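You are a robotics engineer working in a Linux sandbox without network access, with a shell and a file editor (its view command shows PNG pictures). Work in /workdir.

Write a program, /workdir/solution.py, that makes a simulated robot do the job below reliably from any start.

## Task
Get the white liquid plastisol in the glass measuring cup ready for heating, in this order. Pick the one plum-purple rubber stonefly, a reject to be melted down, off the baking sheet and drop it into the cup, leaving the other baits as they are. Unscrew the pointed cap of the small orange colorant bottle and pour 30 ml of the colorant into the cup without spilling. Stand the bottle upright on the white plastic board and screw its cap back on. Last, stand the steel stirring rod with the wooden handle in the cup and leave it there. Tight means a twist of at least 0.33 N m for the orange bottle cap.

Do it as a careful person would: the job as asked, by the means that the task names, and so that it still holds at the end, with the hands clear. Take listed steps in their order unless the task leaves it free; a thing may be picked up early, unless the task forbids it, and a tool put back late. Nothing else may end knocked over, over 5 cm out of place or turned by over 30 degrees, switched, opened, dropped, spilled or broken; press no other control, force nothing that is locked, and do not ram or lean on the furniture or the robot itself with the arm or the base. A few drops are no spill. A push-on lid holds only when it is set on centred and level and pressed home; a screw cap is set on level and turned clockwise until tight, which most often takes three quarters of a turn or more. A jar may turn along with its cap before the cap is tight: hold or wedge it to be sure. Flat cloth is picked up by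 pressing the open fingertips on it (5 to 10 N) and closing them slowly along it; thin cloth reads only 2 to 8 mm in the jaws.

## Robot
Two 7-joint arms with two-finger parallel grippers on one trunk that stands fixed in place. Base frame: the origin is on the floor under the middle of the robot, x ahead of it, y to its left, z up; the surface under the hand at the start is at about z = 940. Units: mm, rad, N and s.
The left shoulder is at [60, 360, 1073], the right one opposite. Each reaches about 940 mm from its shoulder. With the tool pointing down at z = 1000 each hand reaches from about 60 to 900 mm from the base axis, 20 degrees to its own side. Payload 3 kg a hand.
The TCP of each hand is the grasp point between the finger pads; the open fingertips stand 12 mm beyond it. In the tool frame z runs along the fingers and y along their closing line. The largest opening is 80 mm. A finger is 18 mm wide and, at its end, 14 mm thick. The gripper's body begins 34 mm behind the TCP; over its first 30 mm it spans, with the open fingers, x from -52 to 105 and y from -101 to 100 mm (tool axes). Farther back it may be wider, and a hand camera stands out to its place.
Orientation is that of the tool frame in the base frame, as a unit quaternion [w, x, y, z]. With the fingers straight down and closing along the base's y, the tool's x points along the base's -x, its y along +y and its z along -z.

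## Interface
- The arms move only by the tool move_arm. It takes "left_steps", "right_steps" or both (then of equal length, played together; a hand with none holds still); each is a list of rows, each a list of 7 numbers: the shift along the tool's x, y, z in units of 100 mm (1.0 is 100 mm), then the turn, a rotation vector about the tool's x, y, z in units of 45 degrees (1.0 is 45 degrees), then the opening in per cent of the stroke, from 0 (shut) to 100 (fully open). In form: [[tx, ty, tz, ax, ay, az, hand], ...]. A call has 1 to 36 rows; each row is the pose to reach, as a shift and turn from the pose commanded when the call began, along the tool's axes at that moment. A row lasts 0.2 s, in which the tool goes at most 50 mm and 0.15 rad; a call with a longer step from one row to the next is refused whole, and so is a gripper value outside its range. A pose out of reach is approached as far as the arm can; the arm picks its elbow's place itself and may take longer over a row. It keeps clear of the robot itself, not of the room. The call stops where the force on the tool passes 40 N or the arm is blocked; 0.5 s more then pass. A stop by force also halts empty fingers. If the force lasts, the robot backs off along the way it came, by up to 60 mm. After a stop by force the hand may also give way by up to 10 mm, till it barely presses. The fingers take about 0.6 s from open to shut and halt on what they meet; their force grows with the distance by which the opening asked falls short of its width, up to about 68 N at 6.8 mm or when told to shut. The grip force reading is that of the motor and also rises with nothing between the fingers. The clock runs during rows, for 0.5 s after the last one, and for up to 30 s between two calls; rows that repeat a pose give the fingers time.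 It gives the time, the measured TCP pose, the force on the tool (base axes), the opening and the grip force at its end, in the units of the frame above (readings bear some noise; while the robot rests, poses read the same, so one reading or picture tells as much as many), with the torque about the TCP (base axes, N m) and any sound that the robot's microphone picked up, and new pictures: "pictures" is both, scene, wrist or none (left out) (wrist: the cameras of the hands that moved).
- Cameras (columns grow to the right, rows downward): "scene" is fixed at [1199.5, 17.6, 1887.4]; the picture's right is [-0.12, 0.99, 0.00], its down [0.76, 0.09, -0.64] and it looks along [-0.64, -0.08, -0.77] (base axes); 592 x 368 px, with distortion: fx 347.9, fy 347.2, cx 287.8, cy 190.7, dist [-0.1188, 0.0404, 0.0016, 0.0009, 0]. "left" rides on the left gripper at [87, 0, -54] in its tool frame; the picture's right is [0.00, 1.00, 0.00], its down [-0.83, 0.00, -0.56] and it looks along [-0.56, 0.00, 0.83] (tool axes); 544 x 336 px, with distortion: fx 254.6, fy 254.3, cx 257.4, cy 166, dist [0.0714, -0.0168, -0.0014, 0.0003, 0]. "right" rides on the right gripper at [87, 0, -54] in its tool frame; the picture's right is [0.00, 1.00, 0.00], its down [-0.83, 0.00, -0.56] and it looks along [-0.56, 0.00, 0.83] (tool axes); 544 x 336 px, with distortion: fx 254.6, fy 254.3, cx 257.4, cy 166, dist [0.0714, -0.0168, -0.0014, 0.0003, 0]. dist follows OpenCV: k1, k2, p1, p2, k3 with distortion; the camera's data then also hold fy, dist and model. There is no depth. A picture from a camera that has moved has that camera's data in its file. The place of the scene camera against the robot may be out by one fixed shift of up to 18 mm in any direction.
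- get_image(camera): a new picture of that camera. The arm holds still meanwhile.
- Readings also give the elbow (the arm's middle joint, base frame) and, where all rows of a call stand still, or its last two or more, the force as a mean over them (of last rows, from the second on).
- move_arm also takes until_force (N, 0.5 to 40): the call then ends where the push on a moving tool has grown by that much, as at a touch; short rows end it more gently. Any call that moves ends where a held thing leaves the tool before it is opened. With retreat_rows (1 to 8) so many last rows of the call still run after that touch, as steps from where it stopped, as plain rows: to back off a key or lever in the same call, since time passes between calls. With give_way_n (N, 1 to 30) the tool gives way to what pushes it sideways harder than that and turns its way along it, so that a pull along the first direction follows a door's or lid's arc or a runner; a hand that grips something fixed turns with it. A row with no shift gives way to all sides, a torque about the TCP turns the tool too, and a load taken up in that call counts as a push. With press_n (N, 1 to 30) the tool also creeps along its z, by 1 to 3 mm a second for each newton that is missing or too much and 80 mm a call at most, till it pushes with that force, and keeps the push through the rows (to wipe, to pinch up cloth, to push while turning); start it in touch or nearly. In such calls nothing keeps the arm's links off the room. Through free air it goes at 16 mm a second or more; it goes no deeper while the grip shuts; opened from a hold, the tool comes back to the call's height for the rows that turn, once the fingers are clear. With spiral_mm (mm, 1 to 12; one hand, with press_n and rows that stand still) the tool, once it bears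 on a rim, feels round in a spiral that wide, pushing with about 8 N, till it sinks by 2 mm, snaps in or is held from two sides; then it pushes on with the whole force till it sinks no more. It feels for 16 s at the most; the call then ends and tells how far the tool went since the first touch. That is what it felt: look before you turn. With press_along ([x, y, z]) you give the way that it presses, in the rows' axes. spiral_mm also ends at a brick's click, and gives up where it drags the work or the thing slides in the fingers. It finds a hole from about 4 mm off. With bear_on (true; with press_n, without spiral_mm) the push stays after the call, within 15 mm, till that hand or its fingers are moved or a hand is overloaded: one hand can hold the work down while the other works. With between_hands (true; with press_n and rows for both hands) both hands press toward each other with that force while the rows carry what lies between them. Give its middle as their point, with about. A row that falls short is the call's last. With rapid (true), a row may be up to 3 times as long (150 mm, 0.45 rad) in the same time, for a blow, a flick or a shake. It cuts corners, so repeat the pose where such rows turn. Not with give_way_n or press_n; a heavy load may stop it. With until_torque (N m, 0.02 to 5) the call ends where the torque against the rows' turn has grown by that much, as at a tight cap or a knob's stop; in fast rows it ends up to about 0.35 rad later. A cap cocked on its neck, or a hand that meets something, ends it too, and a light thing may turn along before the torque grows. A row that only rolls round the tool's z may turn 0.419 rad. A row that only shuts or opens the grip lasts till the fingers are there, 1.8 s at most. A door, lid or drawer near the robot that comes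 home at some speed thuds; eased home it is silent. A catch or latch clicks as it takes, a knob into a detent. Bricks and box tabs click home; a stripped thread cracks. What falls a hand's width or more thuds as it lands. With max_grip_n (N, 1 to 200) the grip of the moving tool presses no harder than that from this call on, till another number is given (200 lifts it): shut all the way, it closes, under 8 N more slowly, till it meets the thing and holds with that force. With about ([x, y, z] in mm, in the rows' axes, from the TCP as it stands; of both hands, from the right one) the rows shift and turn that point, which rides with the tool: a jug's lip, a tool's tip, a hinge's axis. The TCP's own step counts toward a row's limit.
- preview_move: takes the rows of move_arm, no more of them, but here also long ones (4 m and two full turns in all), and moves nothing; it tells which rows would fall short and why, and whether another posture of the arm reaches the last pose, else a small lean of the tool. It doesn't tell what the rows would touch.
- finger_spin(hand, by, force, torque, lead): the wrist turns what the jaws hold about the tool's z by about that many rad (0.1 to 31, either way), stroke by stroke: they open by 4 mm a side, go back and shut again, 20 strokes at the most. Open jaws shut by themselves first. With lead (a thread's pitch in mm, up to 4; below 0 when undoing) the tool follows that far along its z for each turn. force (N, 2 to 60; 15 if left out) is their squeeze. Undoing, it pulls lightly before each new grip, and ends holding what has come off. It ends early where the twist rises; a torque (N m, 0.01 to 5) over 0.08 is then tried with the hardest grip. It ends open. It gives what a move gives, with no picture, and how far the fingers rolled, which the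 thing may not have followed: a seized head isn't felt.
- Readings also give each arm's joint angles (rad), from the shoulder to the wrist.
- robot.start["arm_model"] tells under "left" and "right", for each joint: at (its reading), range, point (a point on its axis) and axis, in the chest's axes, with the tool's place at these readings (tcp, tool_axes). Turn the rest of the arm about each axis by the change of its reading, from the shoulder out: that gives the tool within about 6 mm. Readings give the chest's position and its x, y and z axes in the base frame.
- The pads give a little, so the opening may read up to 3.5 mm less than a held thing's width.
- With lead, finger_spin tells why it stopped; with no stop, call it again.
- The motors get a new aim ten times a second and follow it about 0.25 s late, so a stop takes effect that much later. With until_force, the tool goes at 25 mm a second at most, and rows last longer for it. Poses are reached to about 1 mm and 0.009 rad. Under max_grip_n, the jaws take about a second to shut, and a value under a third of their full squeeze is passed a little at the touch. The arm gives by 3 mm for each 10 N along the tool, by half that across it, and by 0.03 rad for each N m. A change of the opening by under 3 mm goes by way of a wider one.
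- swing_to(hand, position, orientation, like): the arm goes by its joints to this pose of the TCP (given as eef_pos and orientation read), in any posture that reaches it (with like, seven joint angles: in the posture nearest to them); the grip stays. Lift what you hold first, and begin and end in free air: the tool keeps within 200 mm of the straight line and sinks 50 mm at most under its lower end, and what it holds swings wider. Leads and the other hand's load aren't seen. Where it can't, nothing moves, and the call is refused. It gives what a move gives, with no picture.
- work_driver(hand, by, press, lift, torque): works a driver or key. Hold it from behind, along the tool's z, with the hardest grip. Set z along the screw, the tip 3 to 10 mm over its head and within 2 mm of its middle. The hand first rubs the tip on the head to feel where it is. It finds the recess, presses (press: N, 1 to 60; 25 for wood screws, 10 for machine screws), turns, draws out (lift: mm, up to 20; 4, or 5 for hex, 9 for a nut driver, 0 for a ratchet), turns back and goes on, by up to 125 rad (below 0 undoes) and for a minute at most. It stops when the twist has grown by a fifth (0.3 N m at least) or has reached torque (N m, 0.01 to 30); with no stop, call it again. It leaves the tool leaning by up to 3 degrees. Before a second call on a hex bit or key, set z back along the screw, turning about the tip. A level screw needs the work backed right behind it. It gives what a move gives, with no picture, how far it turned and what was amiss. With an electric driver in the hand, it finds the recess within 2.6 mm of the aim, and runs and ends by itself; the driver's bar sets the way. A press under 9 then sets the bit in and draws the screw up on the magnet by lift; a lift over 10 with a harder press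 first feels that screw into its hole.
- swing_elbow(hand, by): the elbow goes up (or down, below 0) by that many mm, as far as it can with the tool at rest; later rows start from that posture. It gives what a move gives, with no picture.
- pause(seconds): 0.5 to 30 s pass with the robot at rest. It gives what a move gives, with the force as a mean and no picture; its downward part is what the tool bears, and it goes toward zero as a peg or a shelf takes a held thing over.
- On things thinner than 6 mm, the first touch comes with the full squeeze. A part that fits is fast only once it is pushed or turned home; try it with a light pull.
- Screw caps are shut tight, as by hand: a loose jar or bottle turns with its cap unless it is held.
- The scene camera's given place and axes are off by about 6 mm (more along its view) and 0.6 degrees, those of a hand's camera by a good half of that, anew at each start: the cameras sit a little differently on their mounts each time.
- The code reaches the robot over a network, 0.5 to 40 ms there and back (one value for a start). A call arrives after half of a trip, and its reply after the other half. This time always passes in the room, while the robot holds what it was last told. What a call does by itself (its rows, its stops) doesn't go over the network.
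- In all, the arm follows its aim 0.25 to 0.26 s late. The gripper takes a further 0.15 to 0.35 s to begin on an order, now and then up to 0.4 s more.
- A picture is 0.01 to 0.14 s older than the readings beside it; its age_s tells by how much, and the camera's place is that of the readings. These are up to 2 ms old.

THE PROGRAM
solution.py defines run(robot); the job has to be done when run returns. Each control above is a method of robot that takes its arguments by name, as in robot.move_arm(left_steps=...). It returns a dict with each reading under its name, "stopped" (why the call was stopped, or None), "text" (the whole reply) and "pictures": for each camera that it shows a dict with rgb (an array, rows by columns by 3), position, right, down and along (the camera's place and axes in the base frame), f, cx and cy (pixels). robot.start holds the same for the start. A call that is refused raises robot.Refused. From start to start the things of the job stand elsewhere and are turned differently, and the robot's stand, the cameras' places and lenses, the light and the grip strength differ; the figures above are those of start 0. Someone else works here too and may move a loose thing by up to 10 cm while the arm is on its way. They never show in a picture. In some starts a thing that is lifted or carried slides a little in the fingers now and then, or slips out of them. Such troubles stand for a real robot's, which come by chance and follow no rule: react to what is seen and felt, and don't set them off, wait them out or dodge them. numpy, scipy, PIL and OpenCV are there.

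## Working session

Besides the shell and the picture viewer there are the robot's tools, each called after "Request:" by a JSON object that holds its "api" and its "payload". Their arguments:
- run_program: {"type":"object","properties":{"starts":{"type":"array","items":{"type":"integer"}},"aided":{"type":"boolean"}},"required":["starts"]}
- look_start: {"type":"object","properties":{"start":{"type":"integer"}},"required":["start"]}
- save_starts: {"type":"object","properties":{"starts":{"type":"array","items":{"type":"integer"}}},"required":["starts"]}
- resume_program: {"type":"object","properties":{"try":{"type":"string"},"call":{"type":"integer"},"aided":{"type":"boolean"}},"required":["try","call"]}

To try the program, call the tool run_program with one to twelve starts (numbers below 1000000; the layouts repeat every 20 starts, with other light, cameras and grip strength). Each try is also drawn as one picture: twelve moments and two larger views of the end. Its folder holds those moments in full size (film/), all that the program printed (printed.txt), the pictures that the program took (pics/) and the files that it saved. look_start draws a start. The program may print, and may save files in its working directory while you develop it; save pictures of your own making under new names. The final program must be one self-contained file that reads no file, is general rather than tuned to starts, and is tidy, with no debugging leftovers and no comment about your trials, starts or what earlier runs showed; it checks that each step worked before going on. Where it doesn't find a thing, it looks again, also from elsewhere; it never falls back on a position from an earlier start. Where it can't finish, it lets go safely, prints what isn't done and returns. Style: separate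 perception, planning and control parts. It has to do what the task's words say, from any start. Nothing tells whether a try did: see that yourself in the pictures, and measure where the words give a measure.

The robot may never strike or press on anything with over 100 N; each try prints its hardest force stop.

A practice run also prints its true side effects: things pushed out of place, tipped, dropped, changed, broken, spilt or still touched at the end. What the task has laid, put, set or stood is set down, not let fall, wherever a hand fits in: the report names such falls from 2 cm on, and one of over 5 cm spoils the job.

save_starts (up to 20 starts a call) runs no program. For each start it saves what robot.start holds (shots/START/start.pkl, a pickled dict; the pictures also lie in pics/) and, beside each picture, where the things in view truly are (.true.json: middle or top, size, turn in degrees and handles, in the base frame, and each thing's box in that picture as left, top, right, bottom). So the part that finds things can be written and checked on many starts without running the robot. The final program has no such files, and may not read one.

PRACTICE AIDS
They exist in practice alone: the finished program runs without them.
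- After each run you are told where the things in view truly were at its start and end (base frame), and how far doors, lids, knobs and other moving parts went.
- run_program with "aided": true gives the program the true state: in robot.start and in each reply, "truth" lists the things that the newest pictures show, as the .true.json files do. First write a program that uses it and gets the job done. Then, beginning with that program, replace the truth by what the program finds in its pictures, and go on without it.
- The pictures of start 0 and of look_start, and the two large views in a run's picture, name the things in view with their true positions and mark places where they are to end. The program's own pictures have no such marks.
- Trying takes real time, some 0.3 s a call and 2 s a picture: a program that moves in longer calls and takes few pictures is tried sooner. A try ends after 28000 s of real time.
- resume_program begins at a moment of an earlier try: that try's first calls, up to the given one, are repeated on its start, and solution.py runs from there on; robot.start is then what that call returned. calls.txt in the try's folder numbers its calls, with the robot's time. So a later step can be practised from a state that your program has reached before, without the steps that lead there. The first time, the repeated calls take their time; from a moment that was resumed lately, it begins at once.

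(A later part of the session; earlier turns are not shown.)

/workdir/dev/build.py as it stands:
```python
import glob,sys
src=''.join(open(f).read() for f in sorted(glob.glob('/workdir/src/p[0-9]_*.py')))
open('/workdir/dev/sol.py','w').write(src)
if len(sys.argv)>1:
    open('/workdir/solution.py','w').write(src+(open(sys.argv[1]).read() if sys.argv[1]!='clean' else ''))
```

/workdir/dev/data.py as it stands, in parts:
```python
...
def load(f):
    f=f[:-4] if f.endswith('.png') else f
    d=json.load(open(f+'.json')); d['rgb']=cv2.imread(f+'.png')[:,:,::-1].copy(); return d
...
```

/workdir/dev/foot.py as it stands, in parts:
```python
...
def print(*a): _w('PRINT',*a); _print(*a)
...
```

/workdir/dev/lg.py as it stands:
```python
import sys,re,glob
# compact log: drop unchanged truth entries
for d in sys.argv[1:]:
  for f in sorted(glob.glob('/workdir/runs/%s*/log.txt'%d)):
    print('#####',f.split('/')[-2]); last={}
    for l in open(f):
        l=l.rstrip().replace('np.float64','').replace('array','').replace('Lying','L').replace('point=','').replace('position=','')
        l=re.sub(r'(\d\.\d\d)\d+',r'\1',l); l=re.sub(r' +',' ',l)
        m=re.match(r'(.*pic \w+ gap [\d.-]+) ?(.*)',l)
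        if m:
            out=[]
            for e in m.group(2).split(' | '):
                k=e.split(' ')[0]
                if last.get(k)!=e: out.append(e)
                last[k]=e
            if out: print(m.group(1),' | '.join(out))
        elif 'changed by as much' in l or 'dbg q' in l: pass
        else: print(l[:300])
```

```bash
cd /workdir; for r in 023_start120 024_start146 024_start148; do python3 dev/lg.py $r | grep -B5 -A9 "! move_arm.*left the tool" | cut -c1-220; echo; done
```

```text
[137 429s 1357] find_cup [([455.98, -62.27, 940. ]), 1.8]
[137 429s 1357] find_cup_handle 0.94
[139 431s 1372] find_rod L(([345.55, 81.04, 948. ]), yaw=0.76)
[139 431s 1372] clearest_rod_grip [-42, 0.0, -0.14]
[144 443s 1427] feel left False [315.7 51.9 953.8] to end [ 0.36 0.04 -1.2 ] F [0. 0.1 0.3]
[145 446s 1442] ! move_arm ['stopped in row 1 (left hand): the held thing left the tool; the commanded pose is now the measured one']
[145 446s 1442] grip left (0.0, 8.0) 17.5
[146 448s 1448] grip left (0.0,) 17.1
[149 452s 1470] pic left gap 17.1 rod [ 543 18 1203] y43 t35 l[-77.5 -0.3 20. ]
[149 452s 1470] find_cup [([455.98, -62.27, 940. ]), 1.84]
[149 452s 1470] find_cup_handle 0.94
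[152 464s 1529] feel left True [ 389.8 -77.5 1122.4] to end [-0.51 0.21 20.52] F [-0.4 0.4 -0.2]
[154 466s 1542] feel left True [ 385. -72.7 1122.1] to end [-0.36 0.06 20.22] F [ 0.7 -0.3 -0.4]
[156 468s 1557] feel left True [ 391.3 -74.9 1121.5] to end [-0.49 0.62 19.62] F [-1. 0.3 0.5]
[157 469s 1563] grip left (34.0,) 34.0

[169 477s 1147] grip left (31.1,) 30.8
[172 481s 1155] pic left gap 30.8 rod [579 -86 948] y40 t0
[172 481s 1158] find_rod L(([ 547.52, -109.65, 948. ]), yaw=0.68)
[172 481s 1158] clearest_rod_grip [-42, 0.0, -0.14]
[178 494s 1179] feel left False [ 514.8 -136.7 955.4] to end [-0.32 -0.34 0.4 ] F [0.4 0.7 0.1]
[179 497s 1184] ! move_arm ['stopped in row 1 (left hand): the held thing left the tool; the commanded pose is now the measured one']
[179 497s 1184] grip left (0.0, 8.0) 17.8
[180 498s 1185] grip left (0.0,) 16.8
[183 502s 1197] pic left gap 16.8 rod [ 472 109 1203] y44 t33 l[-80. -0. 18.2]
[183 502s 1197] find_cup [([386.05, 24.36, 940. ]), 1.75]
[183 502s 1197] find_cup_handle 0.45
[186 515s 1233] feel left True [ 319.3 25.2 1119.3] to end [-0.43 0.12 15.99] F [-1.1 1. -0.6]
[187 516s 1237] grip left (34.0,) 34.1
[192 522s 1247] pic left gap 34.1 fly [385 23 950] y44 t0 | rod [ 354 26 1035] y-2 t51
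[192 522s 1247] standing_rod_score 1.0

[137 427s 975] find_cup [([403.62, -30.38, 940. ]), 1.64]
[137 427s 975] find_cup_handle 5.65
[139 429s 983] find_rod L(([339.75, 128.21, 948. ]), yaw=-1.89)
[139 429s 983] clearest_rod_grip [-42, 0.0, -0.14]
[145 445s 1008] feel left False [354.1 167.5 954.6] to end [ 1.02 -0.54 -0.4 ] F [0. 0. 0.8]
[146 449s 1015] ! move_arm ['stopped in row 1 (left hand): the held thing left the tool; the commanded pose is now the measured one']
[146 449s 1015] grip left (0.0, 8.0) 17.8
[147 451s 1017] grip left (0.0,) 16.9
[150 455s 1031] pic left gap 16.9 rod [ 369 -142 1206] y-109 t33 l[-77.1 0.2 17.2]
[150 455s 1031] find_cup [([403.62, -31.38, 940. ]), 1.65]
[150 455s 1031] find_cup_handle 5.65
[154 472s 1074] feel left True [ 356.2 -78.9 1116.7] to end [-0.35 0.04 14.38] F [-0.6 -0.4 0.5]
[155 473s 1082] grip left (34.0,) 34.2
[160 479s 1094] pic left gap 34.2 rod [ 380 -56 1035] y48 t51
[160 479s 1095] standing_rod_score 1.0
```

```bash
cd /workdir; grep -n "leant\|would meet" runs/024_*/log.txt runs/023_*/log.txt | cut -c1-250; grep "spin (" runs/024_*/log.txt | cut -c1-200; grep "standing_rod_score" runs/024_*/log.txt; grep PRINT runs/024_*/log.txt | grep -v "level in\|Done" | cut -c1-200
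```

```text
runs/024_start159/log.txt:128:[167 476s 1480]   ! move_arm ['left hand out of reach, approached as far as the arm can: row 4 (row 4: the arm would meet the other arm; short by 16.0 mm and 0.052 rad)']
runs/023_start123/log.txt:99:[141 469s 1309]   ! finger_spin ['the left forearm leant on something, up to 5 N', 'fingers rolled: 3.456', 'strokes: 6', 'stopped: the twist at the wrist rose to the torque asked for']
runs/024_start141/log.txt:[76 146s 281]   spin (-12.0, 40.0, 1.0) -4.712 [ 695.6 -262.  1218.2] 22.9
runs/024_start141/log.txt:[122 369s 936]   spin (14.0, 25.0, 0.5) 4.625 [ 695.9 -263.  1082.5] 37.0
runs/024_start142/log.txt:[82 168s 334]   spin (-12.0, 40.0, 1.0) -7.679 [ 655.7 -223.4 1218.7] 23.1
runs/024_start142/log.txt:[129 402s 1152]   spin (14.0, 25.0, 0.5) 4.171 [ 656.7 -225.7 1084.1] 36.9
runs/024_start143/log.txt:[75 156s 329]   spin (-12.0, 40.0, 1.0) -6.807 [ 654.  -265.7 1217.5] 23.3
runs/024_start143/log.txt:[124 392s 998]   spin (14.0, 25.0, 0.5) 3.962 [ 657.  -265.1 1081.5] 37.1
runs/024_start145/log.txt:[76 164s 335]   spin (-12.0, 40.0, 1.0) -7.679 [ 674.9 -239.  1220.2] 23.0
runs/024_start145/log.txt:[125 417s 1078]   spin (14.0, 25.0, 0.5) 4.782 [ 674.6 -238.5 1083. ] 37.2
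runs/024_start146/log.txt:[74 164s 320]   spin (-12.0, 40.0, 1.0) -7.679 [ 655.6 -222.5 1217.3] 23.2
runs/024_start146/log.txt:[121 391s 968]   spin (14.0, 25.0, 0.5) 4.625 [ 656.3 -221.4 1082.4] 36.8
runs/024_start147/log.txt:[74 156s 338]   spin (-12.0, 40.0, 1.0) -7.679 [ 721.9 -219.8 1220.5] 22.8
runs/024_start147/log.txt:[126 404s 1108]   spin (14.0, 25.0, 0.5) 4.817 [ 720.4 -215.6 1082.4] 37.0
runs/024_start148/log.txt:[74 170s 314]   spin (-12.0, 40.0, 1.0) -6.999 [ 701.3 -216.8 1221.7] 23.2
runs/024_start148/log.txt:[118 393s 905]   spin (14.0, 25.0, 0.5) 4.8 [ 699.3 -216.6 1082.7] 36.7
runs/024_start151/log.txt:[88 185s 332]   spin (-12.0, 40.0, 1.0) -7.679 [ 657.8 -223.  1219.6] 23.0
runs/024_start151/log.txt:[134 419s 1195]   spin (14.0, 25.0, 0.5) 4.171 [ 657.9 -223.  1081.8] 37.2
runs/024_start152/log.txt:[75 150s 286]   spin (-12.0, 40.0, 1.0) -5.061 [ 672.3 -210.7 1217.6] 22.7
runs/024_start152/log.txt:[122 384s 909]   spin (14.0, 25.0, 0.5) 4.433 [ 673.4 -213.7 1082.6] 37.1
runs/024_start154/log.txt:[76 144s 277]   spin (-12.0, 40.0, 1.0) -4.887 [ 677.3 -169.9 1218.3] 23.0
runs/024_start154/log.txt:[122 378s 906]   spin (14.0, 25.0, 0.5) 4.171 [ 679.  -172.9 1082.2] 36.9
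runs/024_start158/log.txt:[75 158s 313]   spin (-12.0, 40.0, 1.0) -7.854 [ 684.4 -299.9 1218.2] 22.6
runs/024_start158/log.txt:[121 393s 1062]   spin (14.0, 25.0, 0.5) 5.568 [ 683.  -296.9 1082.6] 36.8
runs/024_start159/log.txt:[87 178s 364]   spin (-12.0, 40.0, 1.0) -7.679 [ 674.4 -243.1 1218. ] 22.7
runs/024_start159/log.txt:[130 402s 1125]   spin (14.0, 25.0, 0.5) 4.817 [ 675.1 -243.1 1082.2] 36.8
runs/024_start141/log.txt:[163 453s 1133]   standing_rod_score 1.0
runs/024_start142/log.txt:[168 481s 1500]   standing_rod_score 1.0
runs/024_start143/log.txt:[161 471s 1174]   standing_rod_score 0.89
runs/024_start145/log.txt:[164 493s 1301]   standing_rod_score 0.85
runs/024_start146/log.txt:[192 522s 1247]   standing_rod_score 1.0
runs/024_start147/log.txt:[192 528s 1372]   standing_rod_score 0.92
runs/024_start148/log.txt:[160 479s 1095]   standing_rod_score 1.0
runs/024_start151/log.txt:[193 533s 1416]   standing_rod_score 0.91
runs/024_start152/log.txt:[159 458s 1065]   standing_rod_score 0.89
runs/024_start154/log.txt:[160 450s 1061]   standing_rod_score 0.84
runs/024_start158/log.txt:[162 470s 1242]   standing_rod_score 0.98
runs/024_start159/log.txt:[187 519s 1619]   standing_rod_score 0.93
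runs/024_start145/log.txt:[52 84s 170] PRINT Trying again: move_arm was refused: row 1 steps farther than a row can; nothing moved.
runs/024_start147/log.txt:[153 457s 1224] PRINT Trying again: the left hand ended 89 mm short (stopped in row 7 (left hand): the held thing left the tool; the commanded pose is now the measured one).
runs/024_start147/log.txt:[167 484s 1276] PRINT Trying again: the left hand ended 81 mm short (stopped in row 7 (left hand): the held thing left the tool; the commanded pose is now the measured one).
runs/024_start151/log.txt:[59 102s 168] PRINT Trying again: the right hand ended 1 mm short (stopped in row 7 (right hand): the held thing left the tool; the commanded pose is now the measured one).
runs/024_start154/log.txt:[49 76s 135] PRINT Trying again: move_arm was refused: row 1 steps farther than a row can; nothing moved.
runs/024_start154/log.txt:[50 77s 137] PRINT Trying again: move_arm was refused: row 1 steps farther than a row can; nothing moved.
```

```bash
cd /workdir; python3 dev/lg.py 024_start159 | sed -n '/step open_bottle/,$p' | cut -c1-200; ls runs/024_start159/film runs/024_start159/pics | head -80
```

```text
[55 83s 172] === step open_bottle
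[59 90s 183] find_board L(([ 741.33, -259.88, 951. ]), yaw=(2.35))
[59 90s 185] plan_stand Stand(pose=Pose(([ 675.57, -243.62, 1008. ]), yaw=(2.10), tilt=1.57), joints=([0.71, 0.82, 0.05, 1.33, 2.63, 0.63, 0.39]))
[63 103s 200] pic right gap 47.7 cap [ 558 -97 1080] y-94 t0 r[ 1.5 1.2 45.2]
[63 103s 200] find_bottle [559.5 -99.5 940. ]
[66 110s 213] pic right gap 47.7 cap [ 558 -97 1080] y-94 t0 r[ 1.7 2.9 47.1]
[66 110s 214] find_bottle [556.47 -95.39 940. ]
[71 117s 223] feel right False [ 558.5 -97.4 1071.1] to end [0.52 0.05 0.1 ] F [ 0.9 -0.8 0.5]
[72 118s 226] grip right (0.0,) 22.9
[84 138s 270] grip left (0.0,) 42.0
[85 139s 272] grip right (38.0,) 37.8
[87 178s 364] ! finger_spin ['fingers rolled: -7.67', 'strokes: 3', 'stopped: it has come off its thread and is still held']
[87 178s 364] spin (-12.0, 40.0, 1.0) -7.67 [ 674.4 -243.1 1218. ] 22.7
[88 179s 368] === step pour
[91 186s 386] pic left gap 42.0 bottle [ 675 -243 1142] y-73 t0 l[ 6.6 -0.2 -1.1] | cap [ 652 -390 1251] y172 t1 r[-0.7 0.1 -9.5]
[91 186s 387] find_in_fingers [([-57.35, -0.22, -1.97]), ([ 1., -0., -0.]), 0.58]
[95 195s 418] pic left gap 42.0 bottle [ 455 79 1113] y-167 t75 l[ 6.4 0.1 -1.6] | cap [ 652 -390 1251] y172 t1 r[-0.4 -0. -9.7]
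[95 195s 418] find_cup [([421.41, 27.02, 940. ]), 1.07]
[95 195s 418] plan_gauge Pose(([ 503.53, -71.35, 1057.67]), yaw=(2.26), tilt=(-0.61))
[98 201s 438] pic right gap 22.8 bottle [ 455 78 1113] y-167 t75 l[ 7.1 -0.4 -1.4] | cap [ 506 -75 1065] y-83 t35 r[-0.7 0.4 -9.1]
[98 201s 438] find_level med 34.20
[99 201s 440] pic left gap 42.0 bottle [ 455 79 1113] y-167 t75 l[ 6.3 0.1 -1.6]
[99 201s 440] find_cup [([421.41, 26.52, 940. ]), 1.05]
[102 208s 503] pic right gap 22.8 bottle [ 455 78 1113] y-168 t76 l[ 7.2 -0.4 -1.2] | cap [ 506 -75 1066] y-83 t35 r[-1.1 0.2 -9.9]
[102 208s 503] find_level med 39.30
[102 208s 503] added_volume 29.37
[102 208s 503] PRINT The level in the cup has risen by 29.4 ml.
[106 330s 770] W [800. 810. 810. 730.] ml 30.5
[109 341s 813] === step stand_bottle
[111 342s 817] pic left gap 42.2 bottle [ 674 -242 1142] y-74 t0 l[ 6.6 0.3 -1.7] | cap [ 651 -390 1251] y174 t0 r[-0.2 0. -9.9]
[111 342s 818] find_in_fingers [([-57.16, 0.07, -2.25]), ([1., 0., 0.]), 0.61]
[113 348s 835] feel left True [ 676.2 -245.3 1007.2] to end [-0.44 -0.01 17.04] F [0.2 0.4 0.6]
[114 349s 842] grip left (0.0, 4.0) 42.5
[115 350s 848] grip left (48.5,) 48.3
[117 355s 867] grip left (0.0, 6.0) 42.1
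[118 356s 871] grip left (0.0,) 41.6
[119 356s 873] pic left gap 41.6 bottle [ 675 -244 1014] y-74 t0 l[ 6.8 0.5 -1.8]
[119 356s 873] find_standing_bottle [ 674.58 -242.98 949.68]
[119 356s 873] === step close_bottle
[122 365s 905] feel right True [ 670.2 -246.7 1089.3] to end [-0.09 0.06 15.3 ] F [0.1 0.2 0.6]
[126 369s 923] feel right True [ 674.9 -243.3 1085. ] to end [ 0.07 -0.47 11. ] F [ 1.6 -0.7 -2.6]
[127 370s 928] grip right (0.0, 4.0) 23.1
[128 372s 932] grip right (29.1,) 29.5
[130 402s 1125] ! finger_spin ['fingers rolled: 4.81', 'strokes: 4', 'stopped: the twist at the wrist rose to the torque asked for']
[130 402s 1125] spin (14.0, 25.0, 0.5) 4.81 [ 675.1 -243.1 1082.2] 36.8
[131 403s 1135] grip right (48.0,) 47.6
[135 409s 1178] grip left (0.0, 4.0) 42.4
[136 410s 1187] grip left (48.4,) 48.4
[137 411s 1194] grip left (80.0,) 80.2
[142 423s 1269] pic right gap 48.0 bottle [ 675 -244 1014] y-74 t0 | cap [ 675 -244 1091] y-22 t0
[142 423s 1270] find_bottle [ 676.28 -242.65 951. ]
[144 427s 1289] === step stand_rod
[144 427s 1291] find_rod L(([463.81, 141.36, 948. ]), yaw=2.23)
[146 432s 1312] find_cup [([421.41, 26.52, 940. ]), 1.59]
[146 432s 1312] find_cup_handle 4.57
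[148 434s 1324] find_rod L(([464.73, 141.22, 948. ]), yaw=2.23)
[148 434s 1324] clearest_rod_grip None
[152 440s 1353] find_rod L(([464.33, 141.46, 948. ]), yaw=2.25)
[152 440s 1353] clearest_rod_grip [65, 3.14, 0.0]
[152 440s 1353] plan_rod_place L(([ 564.33, -118.54, 948. ]), yaw=(0.69))
[156 453s 1404] feel left False [423.7 192.4 954.9] to end [ 0.27 0.43 -0.1 ] F [0.7 0.1 0.4]
[157 456s 1414] grip left (0.0, 8.0) 11.5
[158 457s 1418] grip left (0.0,) 10.7
[162 469s 1457] feel left True [613.6 -77.3 954.6] to end [-0.53 -0.54 5.7 ] F [-0.6 -0.1 0.3]
[163 470s 1460] grip left (0.0, 4.0) 11.6
[164 471s 1464] grip left (17.6,) 17.9
[165 472s 1468] grip left (30.7,) 31.0
[167 476s 1480] ! move_arm ['left hand out of reach, approached as far as the arm can: row 4 (row 4: the arm would meet the other arm; short by 16.0 mm and 0.05 rad)']
[168 476s 1481] pic left gap 30.8 bottle [ 678 -248 1014] y-74 t0 | rod [592 -95 948] y40 t0 | cap [ 678 -248 1091] y-22 t0
[168 476s 1484] find_rod L(([ 561.96, -118.84, 948. ]), yaw=0.67)
[168 476s 1484] clearest_rod_grip [-42, 0.0, -0.14]
[173 492s 1529] feel left False [ 529.2 -145.1 954.9] to end [ 0.11 -0.11 -0.1 ] F [0.4 0.3 0.5]
[174 495s 1537] grip left (0.0, 8.0) 17.8
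[175 496s 1541] grip left (0.0,) 17.1
[178 500s 1558] pic left gap 17.1 rod [ 504 114 1204] y47 t33 l[-79.7 -0.8 18.5]
[178 500s 1558] find_cup [([421.41, 26.52, 940. ]), 1.72]
[178 500s 1558] find_cup_handle 4.57
[181 512s 1597] feel left True [ 379.8 -26. 1118.3] to end [-0.04 0.35 15.19] F [ 0.9 0.7 -0.8]
[182 513s 1601] grip left (34.0,) 34.0
[187 519s 1618] pic left gap 34.0 rod [ 399 -1 1035] y46 t51
[187 519s 1619] standing_rod_score 0.93
[188 522s 1629] PRINT Done.
runs/024_start159/film:
00_0s.png
01_19s.png
02_46s.png
03_68s.png
04_87s.png
05_110s.png
06_142s.png
07_205s.png
08_300s.png
09_367s.png
10_470s.png
11_522s.png

runs/024_start159/pics:
000_left.json
000_left.png
000_right.json
000_right.png
000_scene.json
000_scene.png
003_right.json
003_right.png
006_right.json
006_right.png
008_right.json
008_right.png
011_right.json
011_right.png
016_left.json
016_left.png
018_left.json
018_left.png
021_left.json
021_left.png
023_left.json
023_left.png
026_left.json
026_left.png
031_left.json
031_left.png
035_left.json
035_left.png
039_left.json
039_left.png
043_left.json
043_left.png
045_left.json
045_left.png
054_left.json
054_left.png
057_left.json
057_left.png
061_left.json
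061_left.png
067_left.json
067_left.png
072_right.json
072_right.png
078_right.json
078_right.png
082_right.json
082_right.png
112_left.json
112_left.png
117_left.json
117_left.png
120_right.json
120_right.png
121_left.json
121_left.png
125_right.json
125_right.png
138_left.json
138_left.png
147_left.json
147_left.png
173_right.json
173_right.png
177_left.json
```

```bash
cd /workdir; python3 - <<'E'
import sys; sys.path.insert(0,'dev')
from PIL import Image
import glob
fs=sorted(glob.glob('runs/024_start159/pics/*_left.png'))[-9:-3]
print(fs)
ims=[Image.open('runs/024_start159/film/10_470s.png').convert('RGB').resize((592,368))]+[Image.open(f).convert('RGB') for f in fs[:5]]
W=Image.new('RGB',(592*3,368*2))
for i,m in enumerate(ims): W.paste(m,(592*(i%3),368*(i//3)))
W.save('/tmp/a.png')
E
python3 -c "
import json;d=json.load(open('/workdir/shots/19/pics/000_scene.true.json')) if False else None"; ls shots | head -30; ls shots/19 2>/dev/null
```

```text
['runs/024_start159/pics/138_left.png', 'runs/024_start159/pics/147_left.png', 'runs/024_start159/pics/177_left.png', 'runs/024_start159/pics/179_left.png', 'runs/024_start159/pics/181_left.png', 'runs/024_start159/pics/183_left.png']
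0
1
10
11
12
13
14
15
16
17
18
19
2
3
4
5
6
7
8
9
pics
start.pkl
```

View /tmp/a.png

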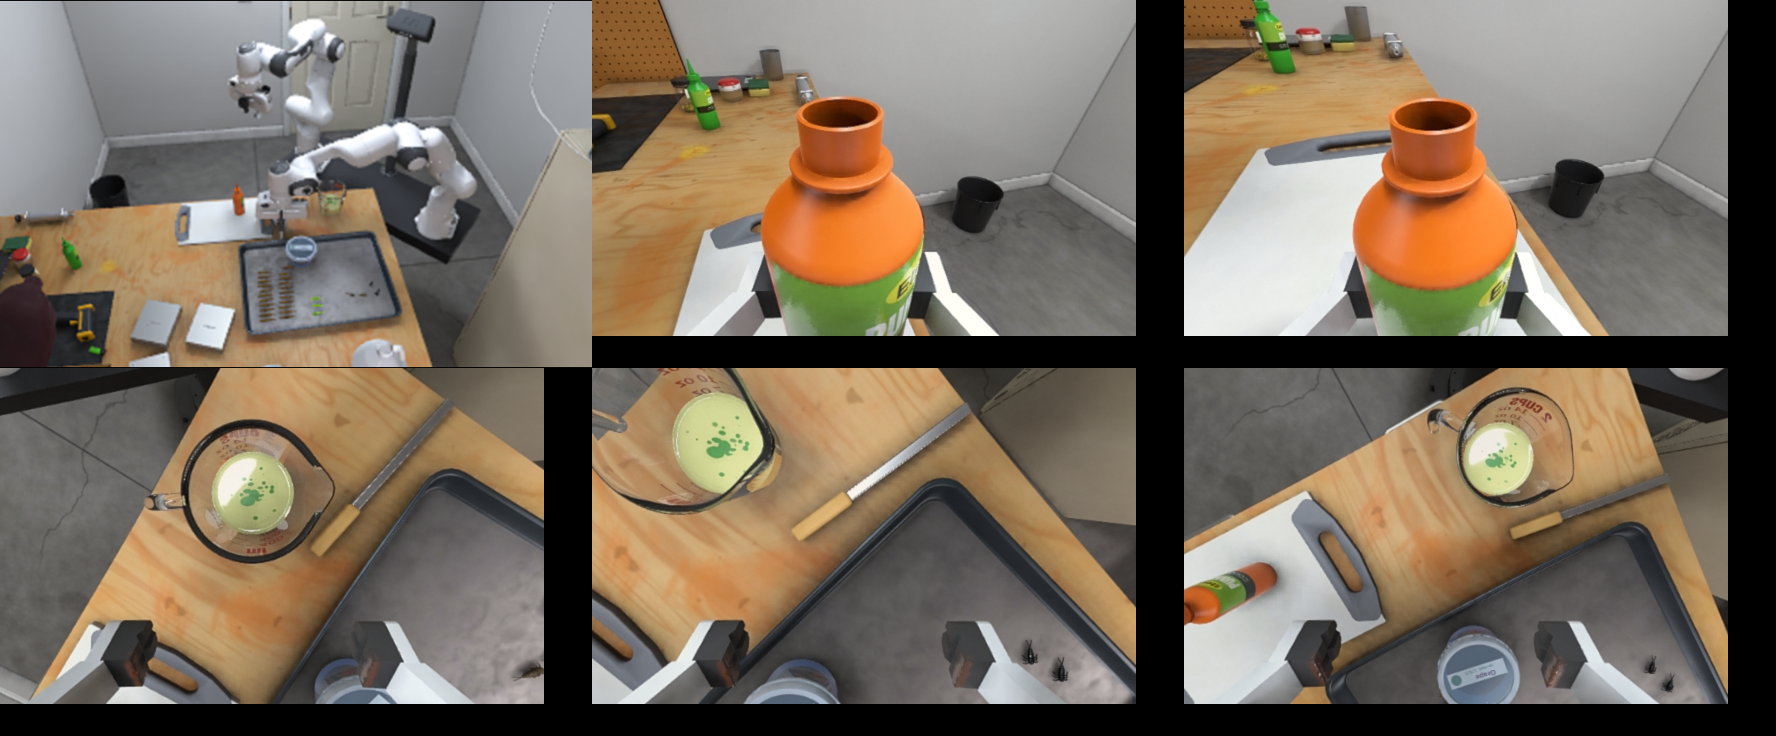

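```bash
cd /workdir; cat dev/m8.py; cat dev/data.py | head -70; cat dev/ed.py; cat dev/m6.py
```

```text
import sys; sys.path.insert(0,'/workdir/dev')
import sol,numpy as np
from sol import *
from data import *
np.set_printoptions(precision=1,suppress=True,linewidth=250)
st=[]
for run,ks in (('022_start112',(2,4)),('022_start113',(2,4)),('022_start114',(2,4)),('023_start120',(0,1)),('023_start123',(0,1)),('023_start124',(0,1))):
    M=mounts(run); P=[p for p in pics(run) if p[4]=='pour' and p[2]=='right']
    c=pickle.load(open(f'/workdir/runs/{run}/state_pour.pkl','rb'))[0]['cup']; E=[]
    for p in [P[k] for k in ks]:
        v=View(load(p[0]),p[3],M['right']); E.append(find_level(v,c))
        H=np.arange(20,65,0.2); sides=np.array([heading(bearing(v.origin-c)+a) for a in deg(np.arange(-50,51,.5))])
        G=c+H[:,None]*UP+(41.5+.13*(H-37))[:,None]*sides[:,None]
        im=np.nan_to_num(np.stack([v.sample(v.rgb[...,k],G) for k in range(3)],-1)).transpose(1,0,2)[::-1].copy()
        for i,e in enumerate(E[-1]):
            if np.isfinite(e): im[int((64.8-e)/0.2),4*i]=(0,0,255)
        st.append(im)
    print(run,E[1]-E[0],added_volume(*E))
tile(st,6,'/tmp/a.png',1.3)
import json,glob,os,numpy as np,cv2
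def load(f):
    f=f[:-4] if f.endswith('.png') else f
    d=json.load(open(f+'.json')); d['rgb']=cv2.imread(f+'.png')[:,:,::-1].copy(); return d
def layout(s):
    T={}
    for c in ['scene','left','right']:
        for t in json.load(open(f'/workdir/shots/{s%20}/pics/000_{c}.true.json'))['things']: T[t['name']]=t
    return T
def u(a): a=np.radians(a); return np.array([np.cos(a),np.sin(a)])
def cupc(T): t=T['measuring cup']; return np.array(t['centre'][:2])+21.7*u(t["yaw"])
SURV=[21,23,25,28,31,33]
def surv(s):
    f=sorted(glob.glob(f'/workdir/runs/008_start{s}/pics/*.png')); L=[x for x in f if 'left' in x]; R=[x for x in f if 'right' in x]
    return dict(cl=L[1],cr=R[1],sheet=L[2],board=R[2],fly=L[3],b0=R[3],b1=R[4],cup=L[4],rod=L[5])
def tile(ims,cols,out,scale=1):
    ims=[cv2.cvtColor(i,cv2.COLOR_GRAY2RGB) if i.ndim==2 else i for i in ims]
    ims=[cv2.resize(np.clip(i,0,255).astype(np.uint8),None,fx=scale,fy=scale,interpolation=cv2.INTER_AREA if scale<1 else cv2.INTER_CUBIC) for i in ims]
    h=max(i.shape[0] for i in ims);w=max(i.shape[1] for i in ims); W=np.zeros((h*((len(ims)+cols-1)//cols),w*cols,3),np.uint8)
    for k,i in enumerate(ims): W[h*(k//cols):h*(k//cols)+i.shape[0],w*(k%cols):w*(k%cols)+i.shape[1]]=i
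    cv2.imwrite(out,W[:,:,::-1])
S2=[22,24,26,27,32,33]
def surv2(s):
    f=sorted(glob.glob(f'/workdir/runs/011_start{s}/pics/*.png')); return [x for x in f if 'left' in x],[x for x in f if 'right' in x]
def tool_of(p):
    import sol
    u_,_,v=np.linalg.svd(np.column_stack([p['right'],p['down'],p['along']])); u2,_,v2=np.linalg.svd(sol.CAMERA_AXES_IN_TOOL)
    R=u_@v@(u2@v2).T; return np.array(p['position'])-R@sol.CAMERA_IN_TOOL,R
class Dbg:
    def __init__(s): s.ims=[]
    def __call__(s,*a):
        if hasattr(a[0],'rgb'):
            v,rays,res,out=a; im=cv2.resize(np.clip(v.rgb,0,255).astype(np.uint8),None,fx=2,fy=2); px=v.project(v.origin+rays*100)
            for p in out: im[int(p[1]*2+1),int(p[0]*2+1)]=(255,255,0)
            for p,r in zip(px,res): cv2.circle(im,(int(p[0]*2+1),int(p[1]*2+1)),1,(0,255,255) if abs(r)<1.2 else (255,0,255),-1)
            s.ims.append(im)
        else: print(' ',*a,end=' ')
import re,pickle
def pics(run):
    """[(file, call, side, gap, step, {name:(centre,yaw,tilt,{hand:offset})})] of a dev run"""
    files=[f for f in sorted(glob.glob(f'/workdir/runs/{run}/pics/*.png')) if not os.path.basename(f).startswith('000')]
    out=[];step=None
    for l in open(f'/workdir/runs/{run}/log.txt'):
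        if '=== step' in l: step=l.split()[-1]
        m=re.match(r'\[(\d+) .*?\]\s+pic (\w+) gap ([\d.-]+) ?(.*)',l)
        if not m: continue
        T={}
        for e in m.group(4).split(' | '):
            k=re.match(r'(\w+) \[(.*?)\] y(-?\d+) t(-?\d+)(.*)',e)
            if k: T[k.group(1)]=(np.array(k.group(2).split(),float),int(k.group(3)),int(k.group(4)),{h:np.array(v.split(),float) for h,v in re.findall(r'([lr])\[(.*?)\]',k.group(5))})
        out.append([int(m.group(1)),m.group(2),float(m.group(3)),step,T])
    assert len(files)==len(out),(len(files),len(out))
    return [(f,*o) for f,o in zip(files,out)]
def mounts(run):
    f=sorted(glob.glob(f'/workdir/runs/{run}/state_*.pkl'),key=os.path.getmtime)
    f=[x for x in f if 'survey' not in x][0]
    return {k:v[0] for k,v in pickle.load(open(f,'rb'))[1].items()}
def edit(p,pairs):
    p='/workdir/src/'+p; s=open(p).read()
    for a,b in pairs:
        assert s.count(a)==1,(p,a,s.count(a)); s=s.replace(a,b)
    open(p,'w').write(s)
import sys; sys.path.insert(0,'/workdir/dev')
import sol,numpy as np,time
from sol import *
from data import *
np.set_printoptions(precision=2,suppress=True)
for s in range(20):
    st=pickle.load(open(f'/workdir/shots/{s}/start.pkl','rb')); T=layout(s)
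    L=ArmModel(st,'left')
    cup=np.r_[cupc(T),940]; h=np.radians(T['measuring cup']['yaw'])+np.pi
    tub=([v for k,v in T.items() if 'tub' in k]+[dict(centre=[700,160])])[0]['centre']
    posts=cup_posts(cup,h)+[post(tub,57,65)]
    b=[v for k,v in T.items() if 'board' in k][0]
    if s==0: print(b,T['stirring rod'])
    board=Lying(np.r_[b['top'][:2],951.],deg(b['yaw']+(90 if b['size'][1]>b['size'][0] else 0)))
    S=plan_stand(L,board,posts,(1,-1)); tw,iw=board_directions(L,board)
    o=None if S is None else (int(S.hand_side),round((S.pose.position-board.point)@tw),round((S.pose.position-board.point)@iw),round(stand_room(L,S.pose,S.joints,board,posts)),round(S.joints[3],2))
    r=T['stirring rod']; out=[]
    for flip in (0,180):
        y=deg(r['yaw']+flip); rod=Lying(np.r_[r['centre'][:2],948.]-39*heading(y),y)
        way=clearest_rod_grip(L,rod,HANDLE_WAYS,posts,lambda p:np.ones(2)*20)
        out.append(way and (way[0],round(np.degrees(way[2]))))
    ok=[]
    for w in HANDLE_WAYS[:4]+HANDLE_WAYS[12:]:
        g=rod_grip(L,rod,*w[1:]); p=plan_rod_entry(L,cup,h,rod,g); ok.append(p and round(np.degrees(p[0].yaw-L.outward(cup))))
    print(s,o,out,ok)
```

```bash
cd /workdir; python3 dev/build.py; sed -i "s/^for run,ks in .*/for run,ks in [(os.path.basename(d),(0,1)) for d in sorted(glob.glob('\/workdir\/runs\/024_*'))]:/; s/^    print(run,E\[1\]-E\[0\],added_volume(\*E))/    print(run,np.sort(E[1]-E[0])[::2],added_volume(*E))/" dev/m8.py; python3 dev/m8.py
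```

```text
024_start141 [-16.    4.9   5.1   5.3   5.3   5.3   5.4   5.5   5.5   5.7   5.9   6.    6.2   6.4   6.5   6.5   6.5   6.6   6.6   6.6   6.6   6.6   6.6   6.8   6.8   9.5] 30.32400000000043
024_start142 [ 0.   3.2  4.6  4.6  4.6  4.6  4.6  4.7  4.7  4.7  4.7  4.7  4.8  4.8  4.8  4.8  4.8  4.9  4.9  4.9  4.9  4.9  5.   5.6 17.8 21. ] 26.684651162791077
024_start143 [4.9 4.9 5.  5.  5.1 5.1 5.1 5.1 5.2 5.2 5.2 5.2 5.2 5.2 5.2 5.2 5.2 5.3 5.3 5.3 5.3 5.4 5.4 5.4 5.4 7.2] 29.062857142857553
024_start145 [3.9 4.8 5.3 5.6 5.6 5.7 5.7 5.8 5.8 5.9 6.  6.  6.  6.1 6.1 6.2 6.2 6.2 6.4 6.5 6.6 6.6 6.7 6.7 6.7 7.6] 33.02250000000046
024_start146 [ 2.1  4.3  5.4  5.4  5.5  5.5  5.6  5.6  5.8  6.1  6.3  6.4  6.5  6.5  6.6  6.6  6.6  6.8  6.8  6.8  6.9  6.9  6.9  7.   9.  10.3] 37.230344827586734
024_start147 [5.6 5.6 5.6 5.6 5.6 5.7 5.7 5.7 5.7 5.7 5.8 5.8 5.8 5.9 5.9 5.9 5.9 5.9 6.  6.1 6.6 6.8 6.9 6.9 7.  7. ] 32.33641025641071
024_start148 [1.6 2.4 5.1 5.2 5.2 5.3 5.3 5.3 5.3 5.3 5.3 5.3 5.4 5.4 5.4 5.4 5.4 5.5 5.5 5.5 5.5 5.5 5.7 6.2 6.9 9.4] 30.14666666666709
024_start151 [5.1 5.2 5.2 5.2 5.3 5.3 5.3 5.3 5.4 5.4 5.5 5.5 5.6 5.7 6.  6.3 6.6 6.7 6.8 6.8 6.8 6.9 6.9 6.9 7.  9.4] 30.140000000000427
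024_start152 [4.9 4.9 5.  5.  5.  5.  5.  5.  5.  5.1 5.1 5.1 5.1 5.1 5.1 5.1 5.1 5.1 5.2 5.2 5.2 5.2 5.2 5.2 5.3 7.3] 28.491428571428973
024_start154 [0.9 2.2 5.  5.  5.  5.  5.1 5.1 5.1 5.2 5.2 5.2 5.2 5.3 5.3 5.3 5.3 5.4 5.4 5.4 5.4 5.4 5.5 5.5 6.  6.6] 29.344000000000417
024_start158 [ 1.5  2.8  5.1  5.4  5.4  5.5  5.5  5.5  5.6  5.6  5.6  5.6  5.6  5.6  5.6  5.6  5.7  5.7  5.7  5.7  5.8  5.8  5.8  6.1  9.4 10.1] 31.477209302326028
024_start159 [4.9 5.  5.  5.1 5.1 5.1 5.2 5.2 5.3 5.3 5.3 5.3 5.4 5.5 5.5 5.6 6.  6.4 6.4 6.5 6.5 6.6 6.6 6.7 6.8 6.8] 29.365000000000414
```

View /tmp/a.png

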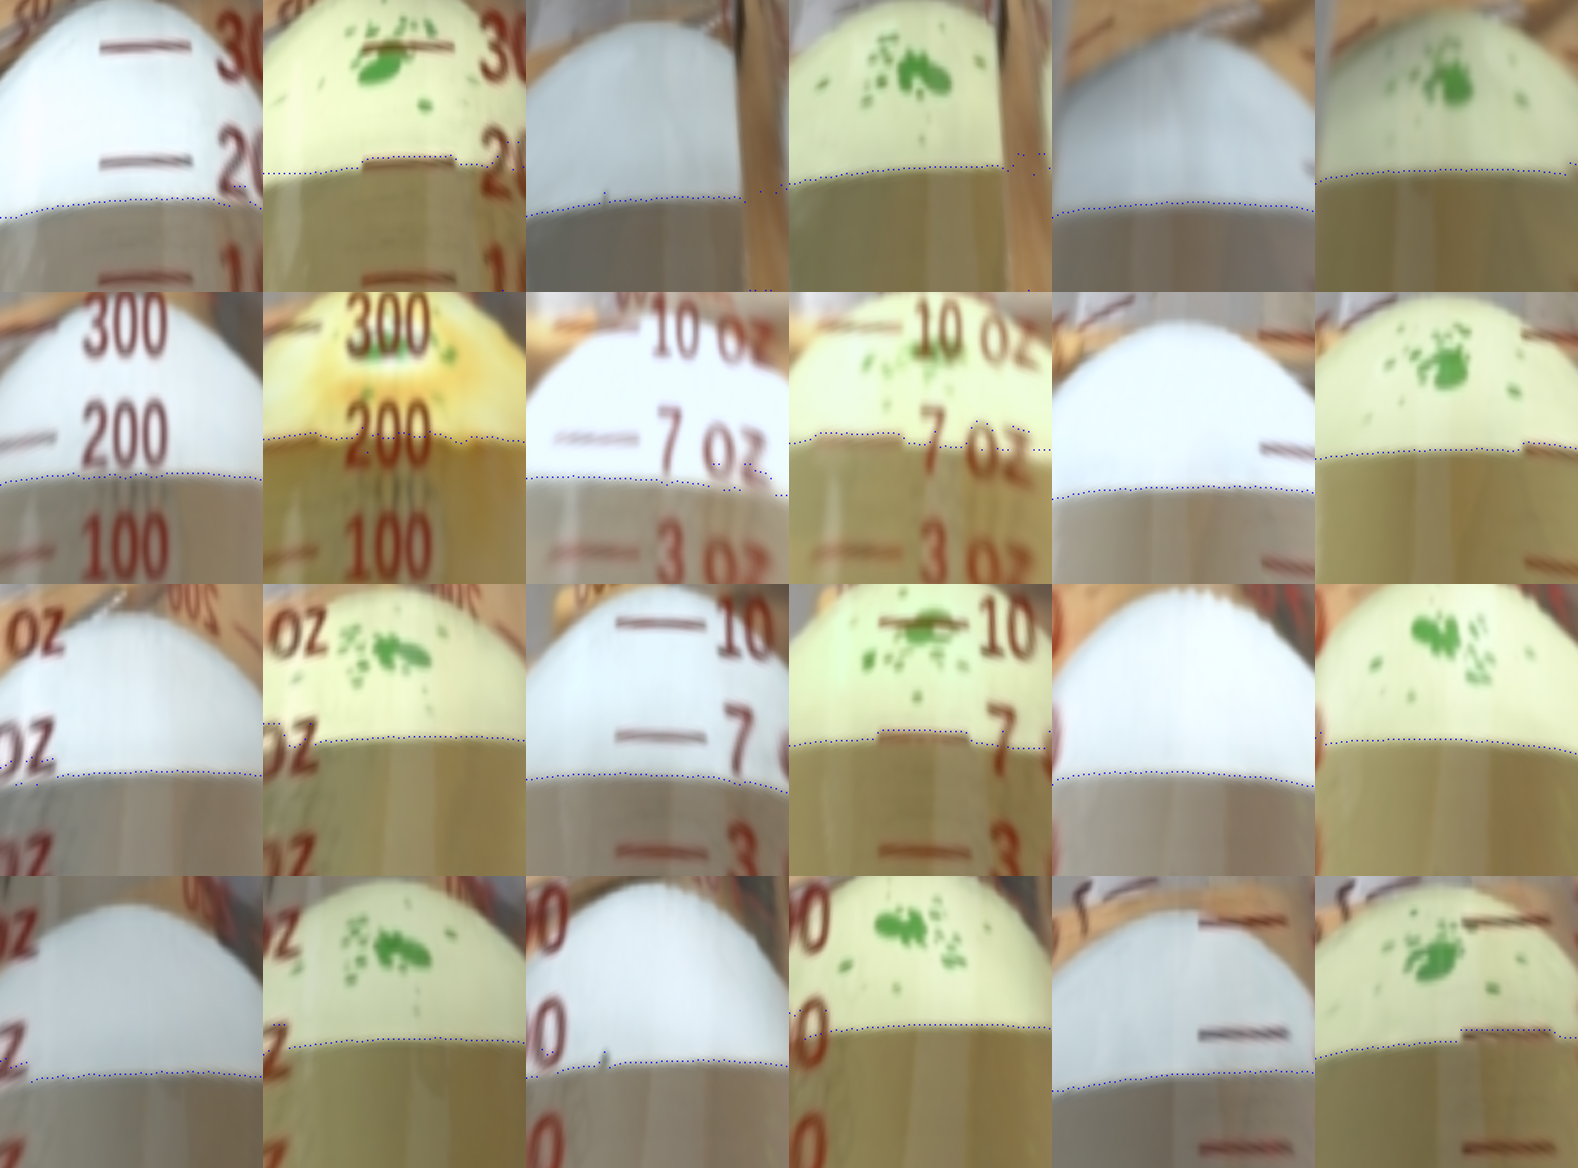

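```bash
cd /workdir; ls runs | wc -l; for d in runs/*; do n=$(grep -c "step pour" $d/log.txt 2>/dev/null); echo -n "$(basename $d):${n:-x} "; done; echo; grep -i -H "slip\|left the\|not in the\|lost\|not done\|stopped" runs/*/printed.txt | cut -c1-230
```

```text
81
002_start0:x 003_start0:x 004_start0:x 005_start0:x 006_start0:x 007_start0:x 008_start21:x 008_start23:x 008_start25:x 008_start28:x 008_start31:x 008_start33:x 009_start0:x 010_start0:x 011_start22:x 011_start24:x 011_start26:x 011_start27:x 011_start32:x 011_start33:x 012_start0:0 013_start0:1 014_start0:1 015_start101:1 015_start102:1 015_start103:0 015_start104:1 015_start105:1 015_start106:0 015_start108:1 015_start110:1 015_start111:0 015_start112:0 015_start118:1 015_start119:1 016_start118:0 017_start118:0 018_start103:0 018_start104:0 018_start106:0 018_start107:0 018_start109:0 018_start111:0 018_start112:0 018_start113:0 018_start114:0 018_start115:0 018_start116:0 018_start117:0 019_start103:1 020_start103:0 021_start104:1 021_start106:1 021_start107:1 021_start109:1 021_start110:1 021_start111:1 021_start112:1 021_start113:1 021_start114:1 021_start115:1 021_start116:1 021_start117:1 022_start112:1 022_start113:1 022_start114:1 023_start120:1 023_start123:1 023_start124:1 024_start141:1 024_start142:1 024_start143:1 024_start145:1 024_start146:1 024_start147:1 024_start148:1 024_start151:1 024_start152:1 024_start154:1 024_start158:1 024_start159:1 
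runs/002_start0/printed.txt:{'stopped': None, 'clock': 75.2, 'left_eef_pos': [484.9, 230.7, 1296.4], 'left_orientation': [0.0, 0.0, 1.0, 0.0], 'left_contact_force': [0.2, -0.2, -0.4], 'left_mean force': [-0.04, -0.03, -0.05], 'lef
runs/002_start0/printed.txt:{'stopped': None, 'text': 'every row is in reach', 'every row is in reach': '', 'truth': [{'name': 'plum stonefly', 'centre': [739.0, 183.0, 947.0], 'size': [36.0, 8.0, 7.0], 'yaw': 37.0, 'tilt': 0, 'fo
runs/003_start0/printed.txt:MOVE stopped/short None [ 629.7 -315.3 1398.7] [ 712. -231. 1400.] ['right hand out of reach, approached as far as the arm can: row 4 (row 4: the arm is stretched; short by 40.0 mm and 0.0 rad)', "right
runs/004_start0/printed.txt:  t=52.6 right [711.4, -231.0, 1209.3] F [-0.7, 0.9, 0.7] M [-0.03, -0.02, 0.04] gap 23.0 39.8 q [-0.136, 0.412, 0.463, 1.189, -0.187, 1.592, -3.379] ['fingers rolled: -7.854', 'strokes: 4', 'stopped: i
runs/004_start0/printed.txt:  t=52.6 left [712.2, -230.8, 1126.1] F [-0.1, 0.9, 0.1] M [0.01, -0.02, -0.02] gap 42.2 67.5 q [0.649, 0.759, 0.119, 1.154, 2.328, 0.435, 0.674] ['fingers rolled: -7.854', 'strokes: 4', 'stopped: it ha
runs/005_start0/printed.txt:['stopped', 'text', 'clock', 'left_eef_pos', 'left_orientation', 'left_contact_force', 'left_moment', 'left_finger_gap', 'left_gripper_force', 'left_joint angles', 'left_elbow', 'right_eef_pos', 'right_
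runs/005_start0/printed.txt:MOVE stopped/short None [ 692.4 -270.2 1248.8] [ 640. -380. 1250.] ['right hand out of reach, approached as far as the arm can: row 6 (row 6: joint 7 at its end (1 is at the shoulder); short by 10.0 mm 
runs/006_start0/printed.txt:MOVE stopped/short stopped in row 1 (left hand): the force on the tool changed by as much as was asked; the commanded pose now lies on the row's line, as far along as the tool got [ 756.4 -220.2 1007.9]
runs/006_start0/printed.txt:  t=339.8 left [756.4, -220.2, 1007.9] F [-0.5, 1.2, -1.2] M [-0.02, 0.0, -0.01] gap 42.3 63.8 q [0.675, 1.016, 0.017, 0.977, 2.639, 0.473, 0.438] ["left joints allow a turn about the tool's z of: [4.36
runs/009_start0/printed.txt:MOVE stopped/short stopped in row 5 (right hand): the force on the tool changed by as much as was asked; the commanded pose now lies on the row's line, as far along as the tool got [ 757.2 -219.7 1084.8
runs/009_start0/printed.txt:  t=349.7 right [757.2, -219.7, 1084.8] F [0.2, 0.2, 0.7] M [0.09, -0.06, -0.01] gap 22.6 65.9 q [0.124, 0.529, 0.103, 1.288, -0.051, 1.326, -0.789] ["right joints allow a turn about the tool's z of: [2
runs/009_start0/printed.txt:  t=378.6 right [756.9, -220.2, 1081.8] F [0.1, 0.5, -0.8] M [-0.03, 0.01, 0.0] gap 36.7 0.1 q [0.305, 0.531, -0.147, 1.297, 0.077, 1.319, 1.136] ['fingers rolled: 5.061', 'strokes: 4', 'stopped: the tw
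runs/009_start0/printed.txt:  t=378.6 left [756.4, -219.8, 1007.8] F [0.2, 0.1, 0.2] M [0.01, 0.03, -0.04] gap 42.5 68.3 q [0.679, 1.016, 0.01, 0.979, 2.642, 0.475, 0.445] ['fingers rolled: 5.061', 'strokes: 4', 'stopped: the twis
runs/010_start0/printed.txt:MOVE stopped/short stopped in row 4 (left hand): the force on the tool changed by as much as was asked; the commanded pose now lies on the row's line, as far along as the tool got [739.7 183.  956.3] [7
runs/010_start0/printed.txt:  t=8.7 left [739.7, 183.0, 956.3] F [1.0, 0.8, 0.6] M [0.0, 0.05, -0.03] gap 28.1 0.0 q [0.159, 0.586, 0.119, 1.532, -0.079, 1.026, 1.136] ["left joints allow a turn about the tool's z of: [5.236, -1.0
runs/010_start0/printed.txt:MOVE stopped/short stopped in row 5 (left hand): the force on the tool changed by as much as was asked; the commanded pose now lies on the row's line, as far along as the tool got [314.8  46.8 954.2] [3
runs/010_start0/printed.txt:  t=29.9 left [314.8, 46.8, 954.2] F [0.6, -0.1, 1.1] M [0.01, 0.0, -0.01] gap 35.9 0.1 q [0.33, -0.272, 0.653, 2.649, -0.133, 0.761, 1.843] ["left joints allow a turn about the tool's z of: [5.585, -1.
runs/010_start0/printed.txt:MOVE stopped/short stopped in row 4 (left hand): the force on the tool changed by as much as was asked; the commanded pose now lies on the row's line, as far along as the tool got [ 418.  -118.2 1115.3]
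runs/010_start0/printed.txt:  t=44.2 left [418.0, -118.2, 1115.3] F [1.0, -1.3, -0.3] M [0.02, -0.03, 0.0] gap 16.9 67.8 q [0.459, 0.077, 0.293, 1.967, 0.794, 1.129, 1.342] ["left joints allow a turn about the tool's z of: [4.887,
runs/012_start0/printed.txt:Not done: unscrewing the cap; pouring the colorant; standing the bottle on the board; screwing the cap on; standing the rod in the cup. Reason: the left hand ended 19 mm short (out of reach).
runs/013_start0/printed.txt:Not done: standing the bottle on the board; screwing the cap on; standing the rod in the cup. Reason: the left hand was stopped (stopped in row 14 (left hand): the arm was blocked (hand on something out
runs/015_start103/printed.txt:Not done: finding the things; dropping the stonefly into the cup; unscrewing the cap; pouring the colorant; standing the bottle on the board; screwing the cap on; standing the rod in the cup. Reason: 
runs/015_start104/printed.txt:Not done: standing the rod in the cup. Reason: the rod is no longer where it was.
runs/015_start106/printed.txt:Not done: finding the things; dropping the stonefly into the cup; unscrewing the cap; pouring the colorant; standing the bottle on the board; screwing the cap on; standing the rod in the cup. Reason: 
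runs/015_start110/printed.txt:Not done: standing the rod in the cup. Reason: the rod is no longer where it was.
runs/015_start111/printed.txt:Not done: finding the things; dropping the stonefly into the cup; unscrewing the cap; pouring the colorant; standing the bottle on the board; screwing the cap on; standing the rod in the cup. Reason: 
runs/015_start112/printed.txt:Not done: unscrewing the cap; pouring the colorant; standing the bottle on the board; screwing the cap on; standing the rod in the cup. Reason: the bottle cannot be made out steadily.
runs/015_start118/printed.txt:Not done: screwing the cap on; standing the rod in the cup. Reason: the left hand ended 88 mm short (stopped in row 14 (left hand): the arm was blocked (forearm on something outside); the commanded po
runs/015_start119/printed.txt:Not done: standing the rod in the cup. Reason: the fingers came down on something.
runs/021_start104/printed.txt:Not done: standing the rod in the cup. Reason: the rod is not to be seen.
runs/021_start114/printed.txt:Not done: standing the rod in the cup. Reason: the fingers have not got the rod's handle.
runs/024_start147/printed.txt:Trying again: the left hand ended 89 mm short (stopped in row 7 (left hand): the held thing left the tool; the commanded pose is now the measured one).
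runs/024_start147/printed.txt:Trying again: the left hand ended 81 mm short (stopped in row 7 (left hand): the held thing left the tool; the commanded pose is now the measured one).
runs/024_start151/printed.txt:Trying again: the right hand ended 1 mm short (stopped in row 7 (right hand): the held thing left the tool; the commanded pose is now the measured one).
```

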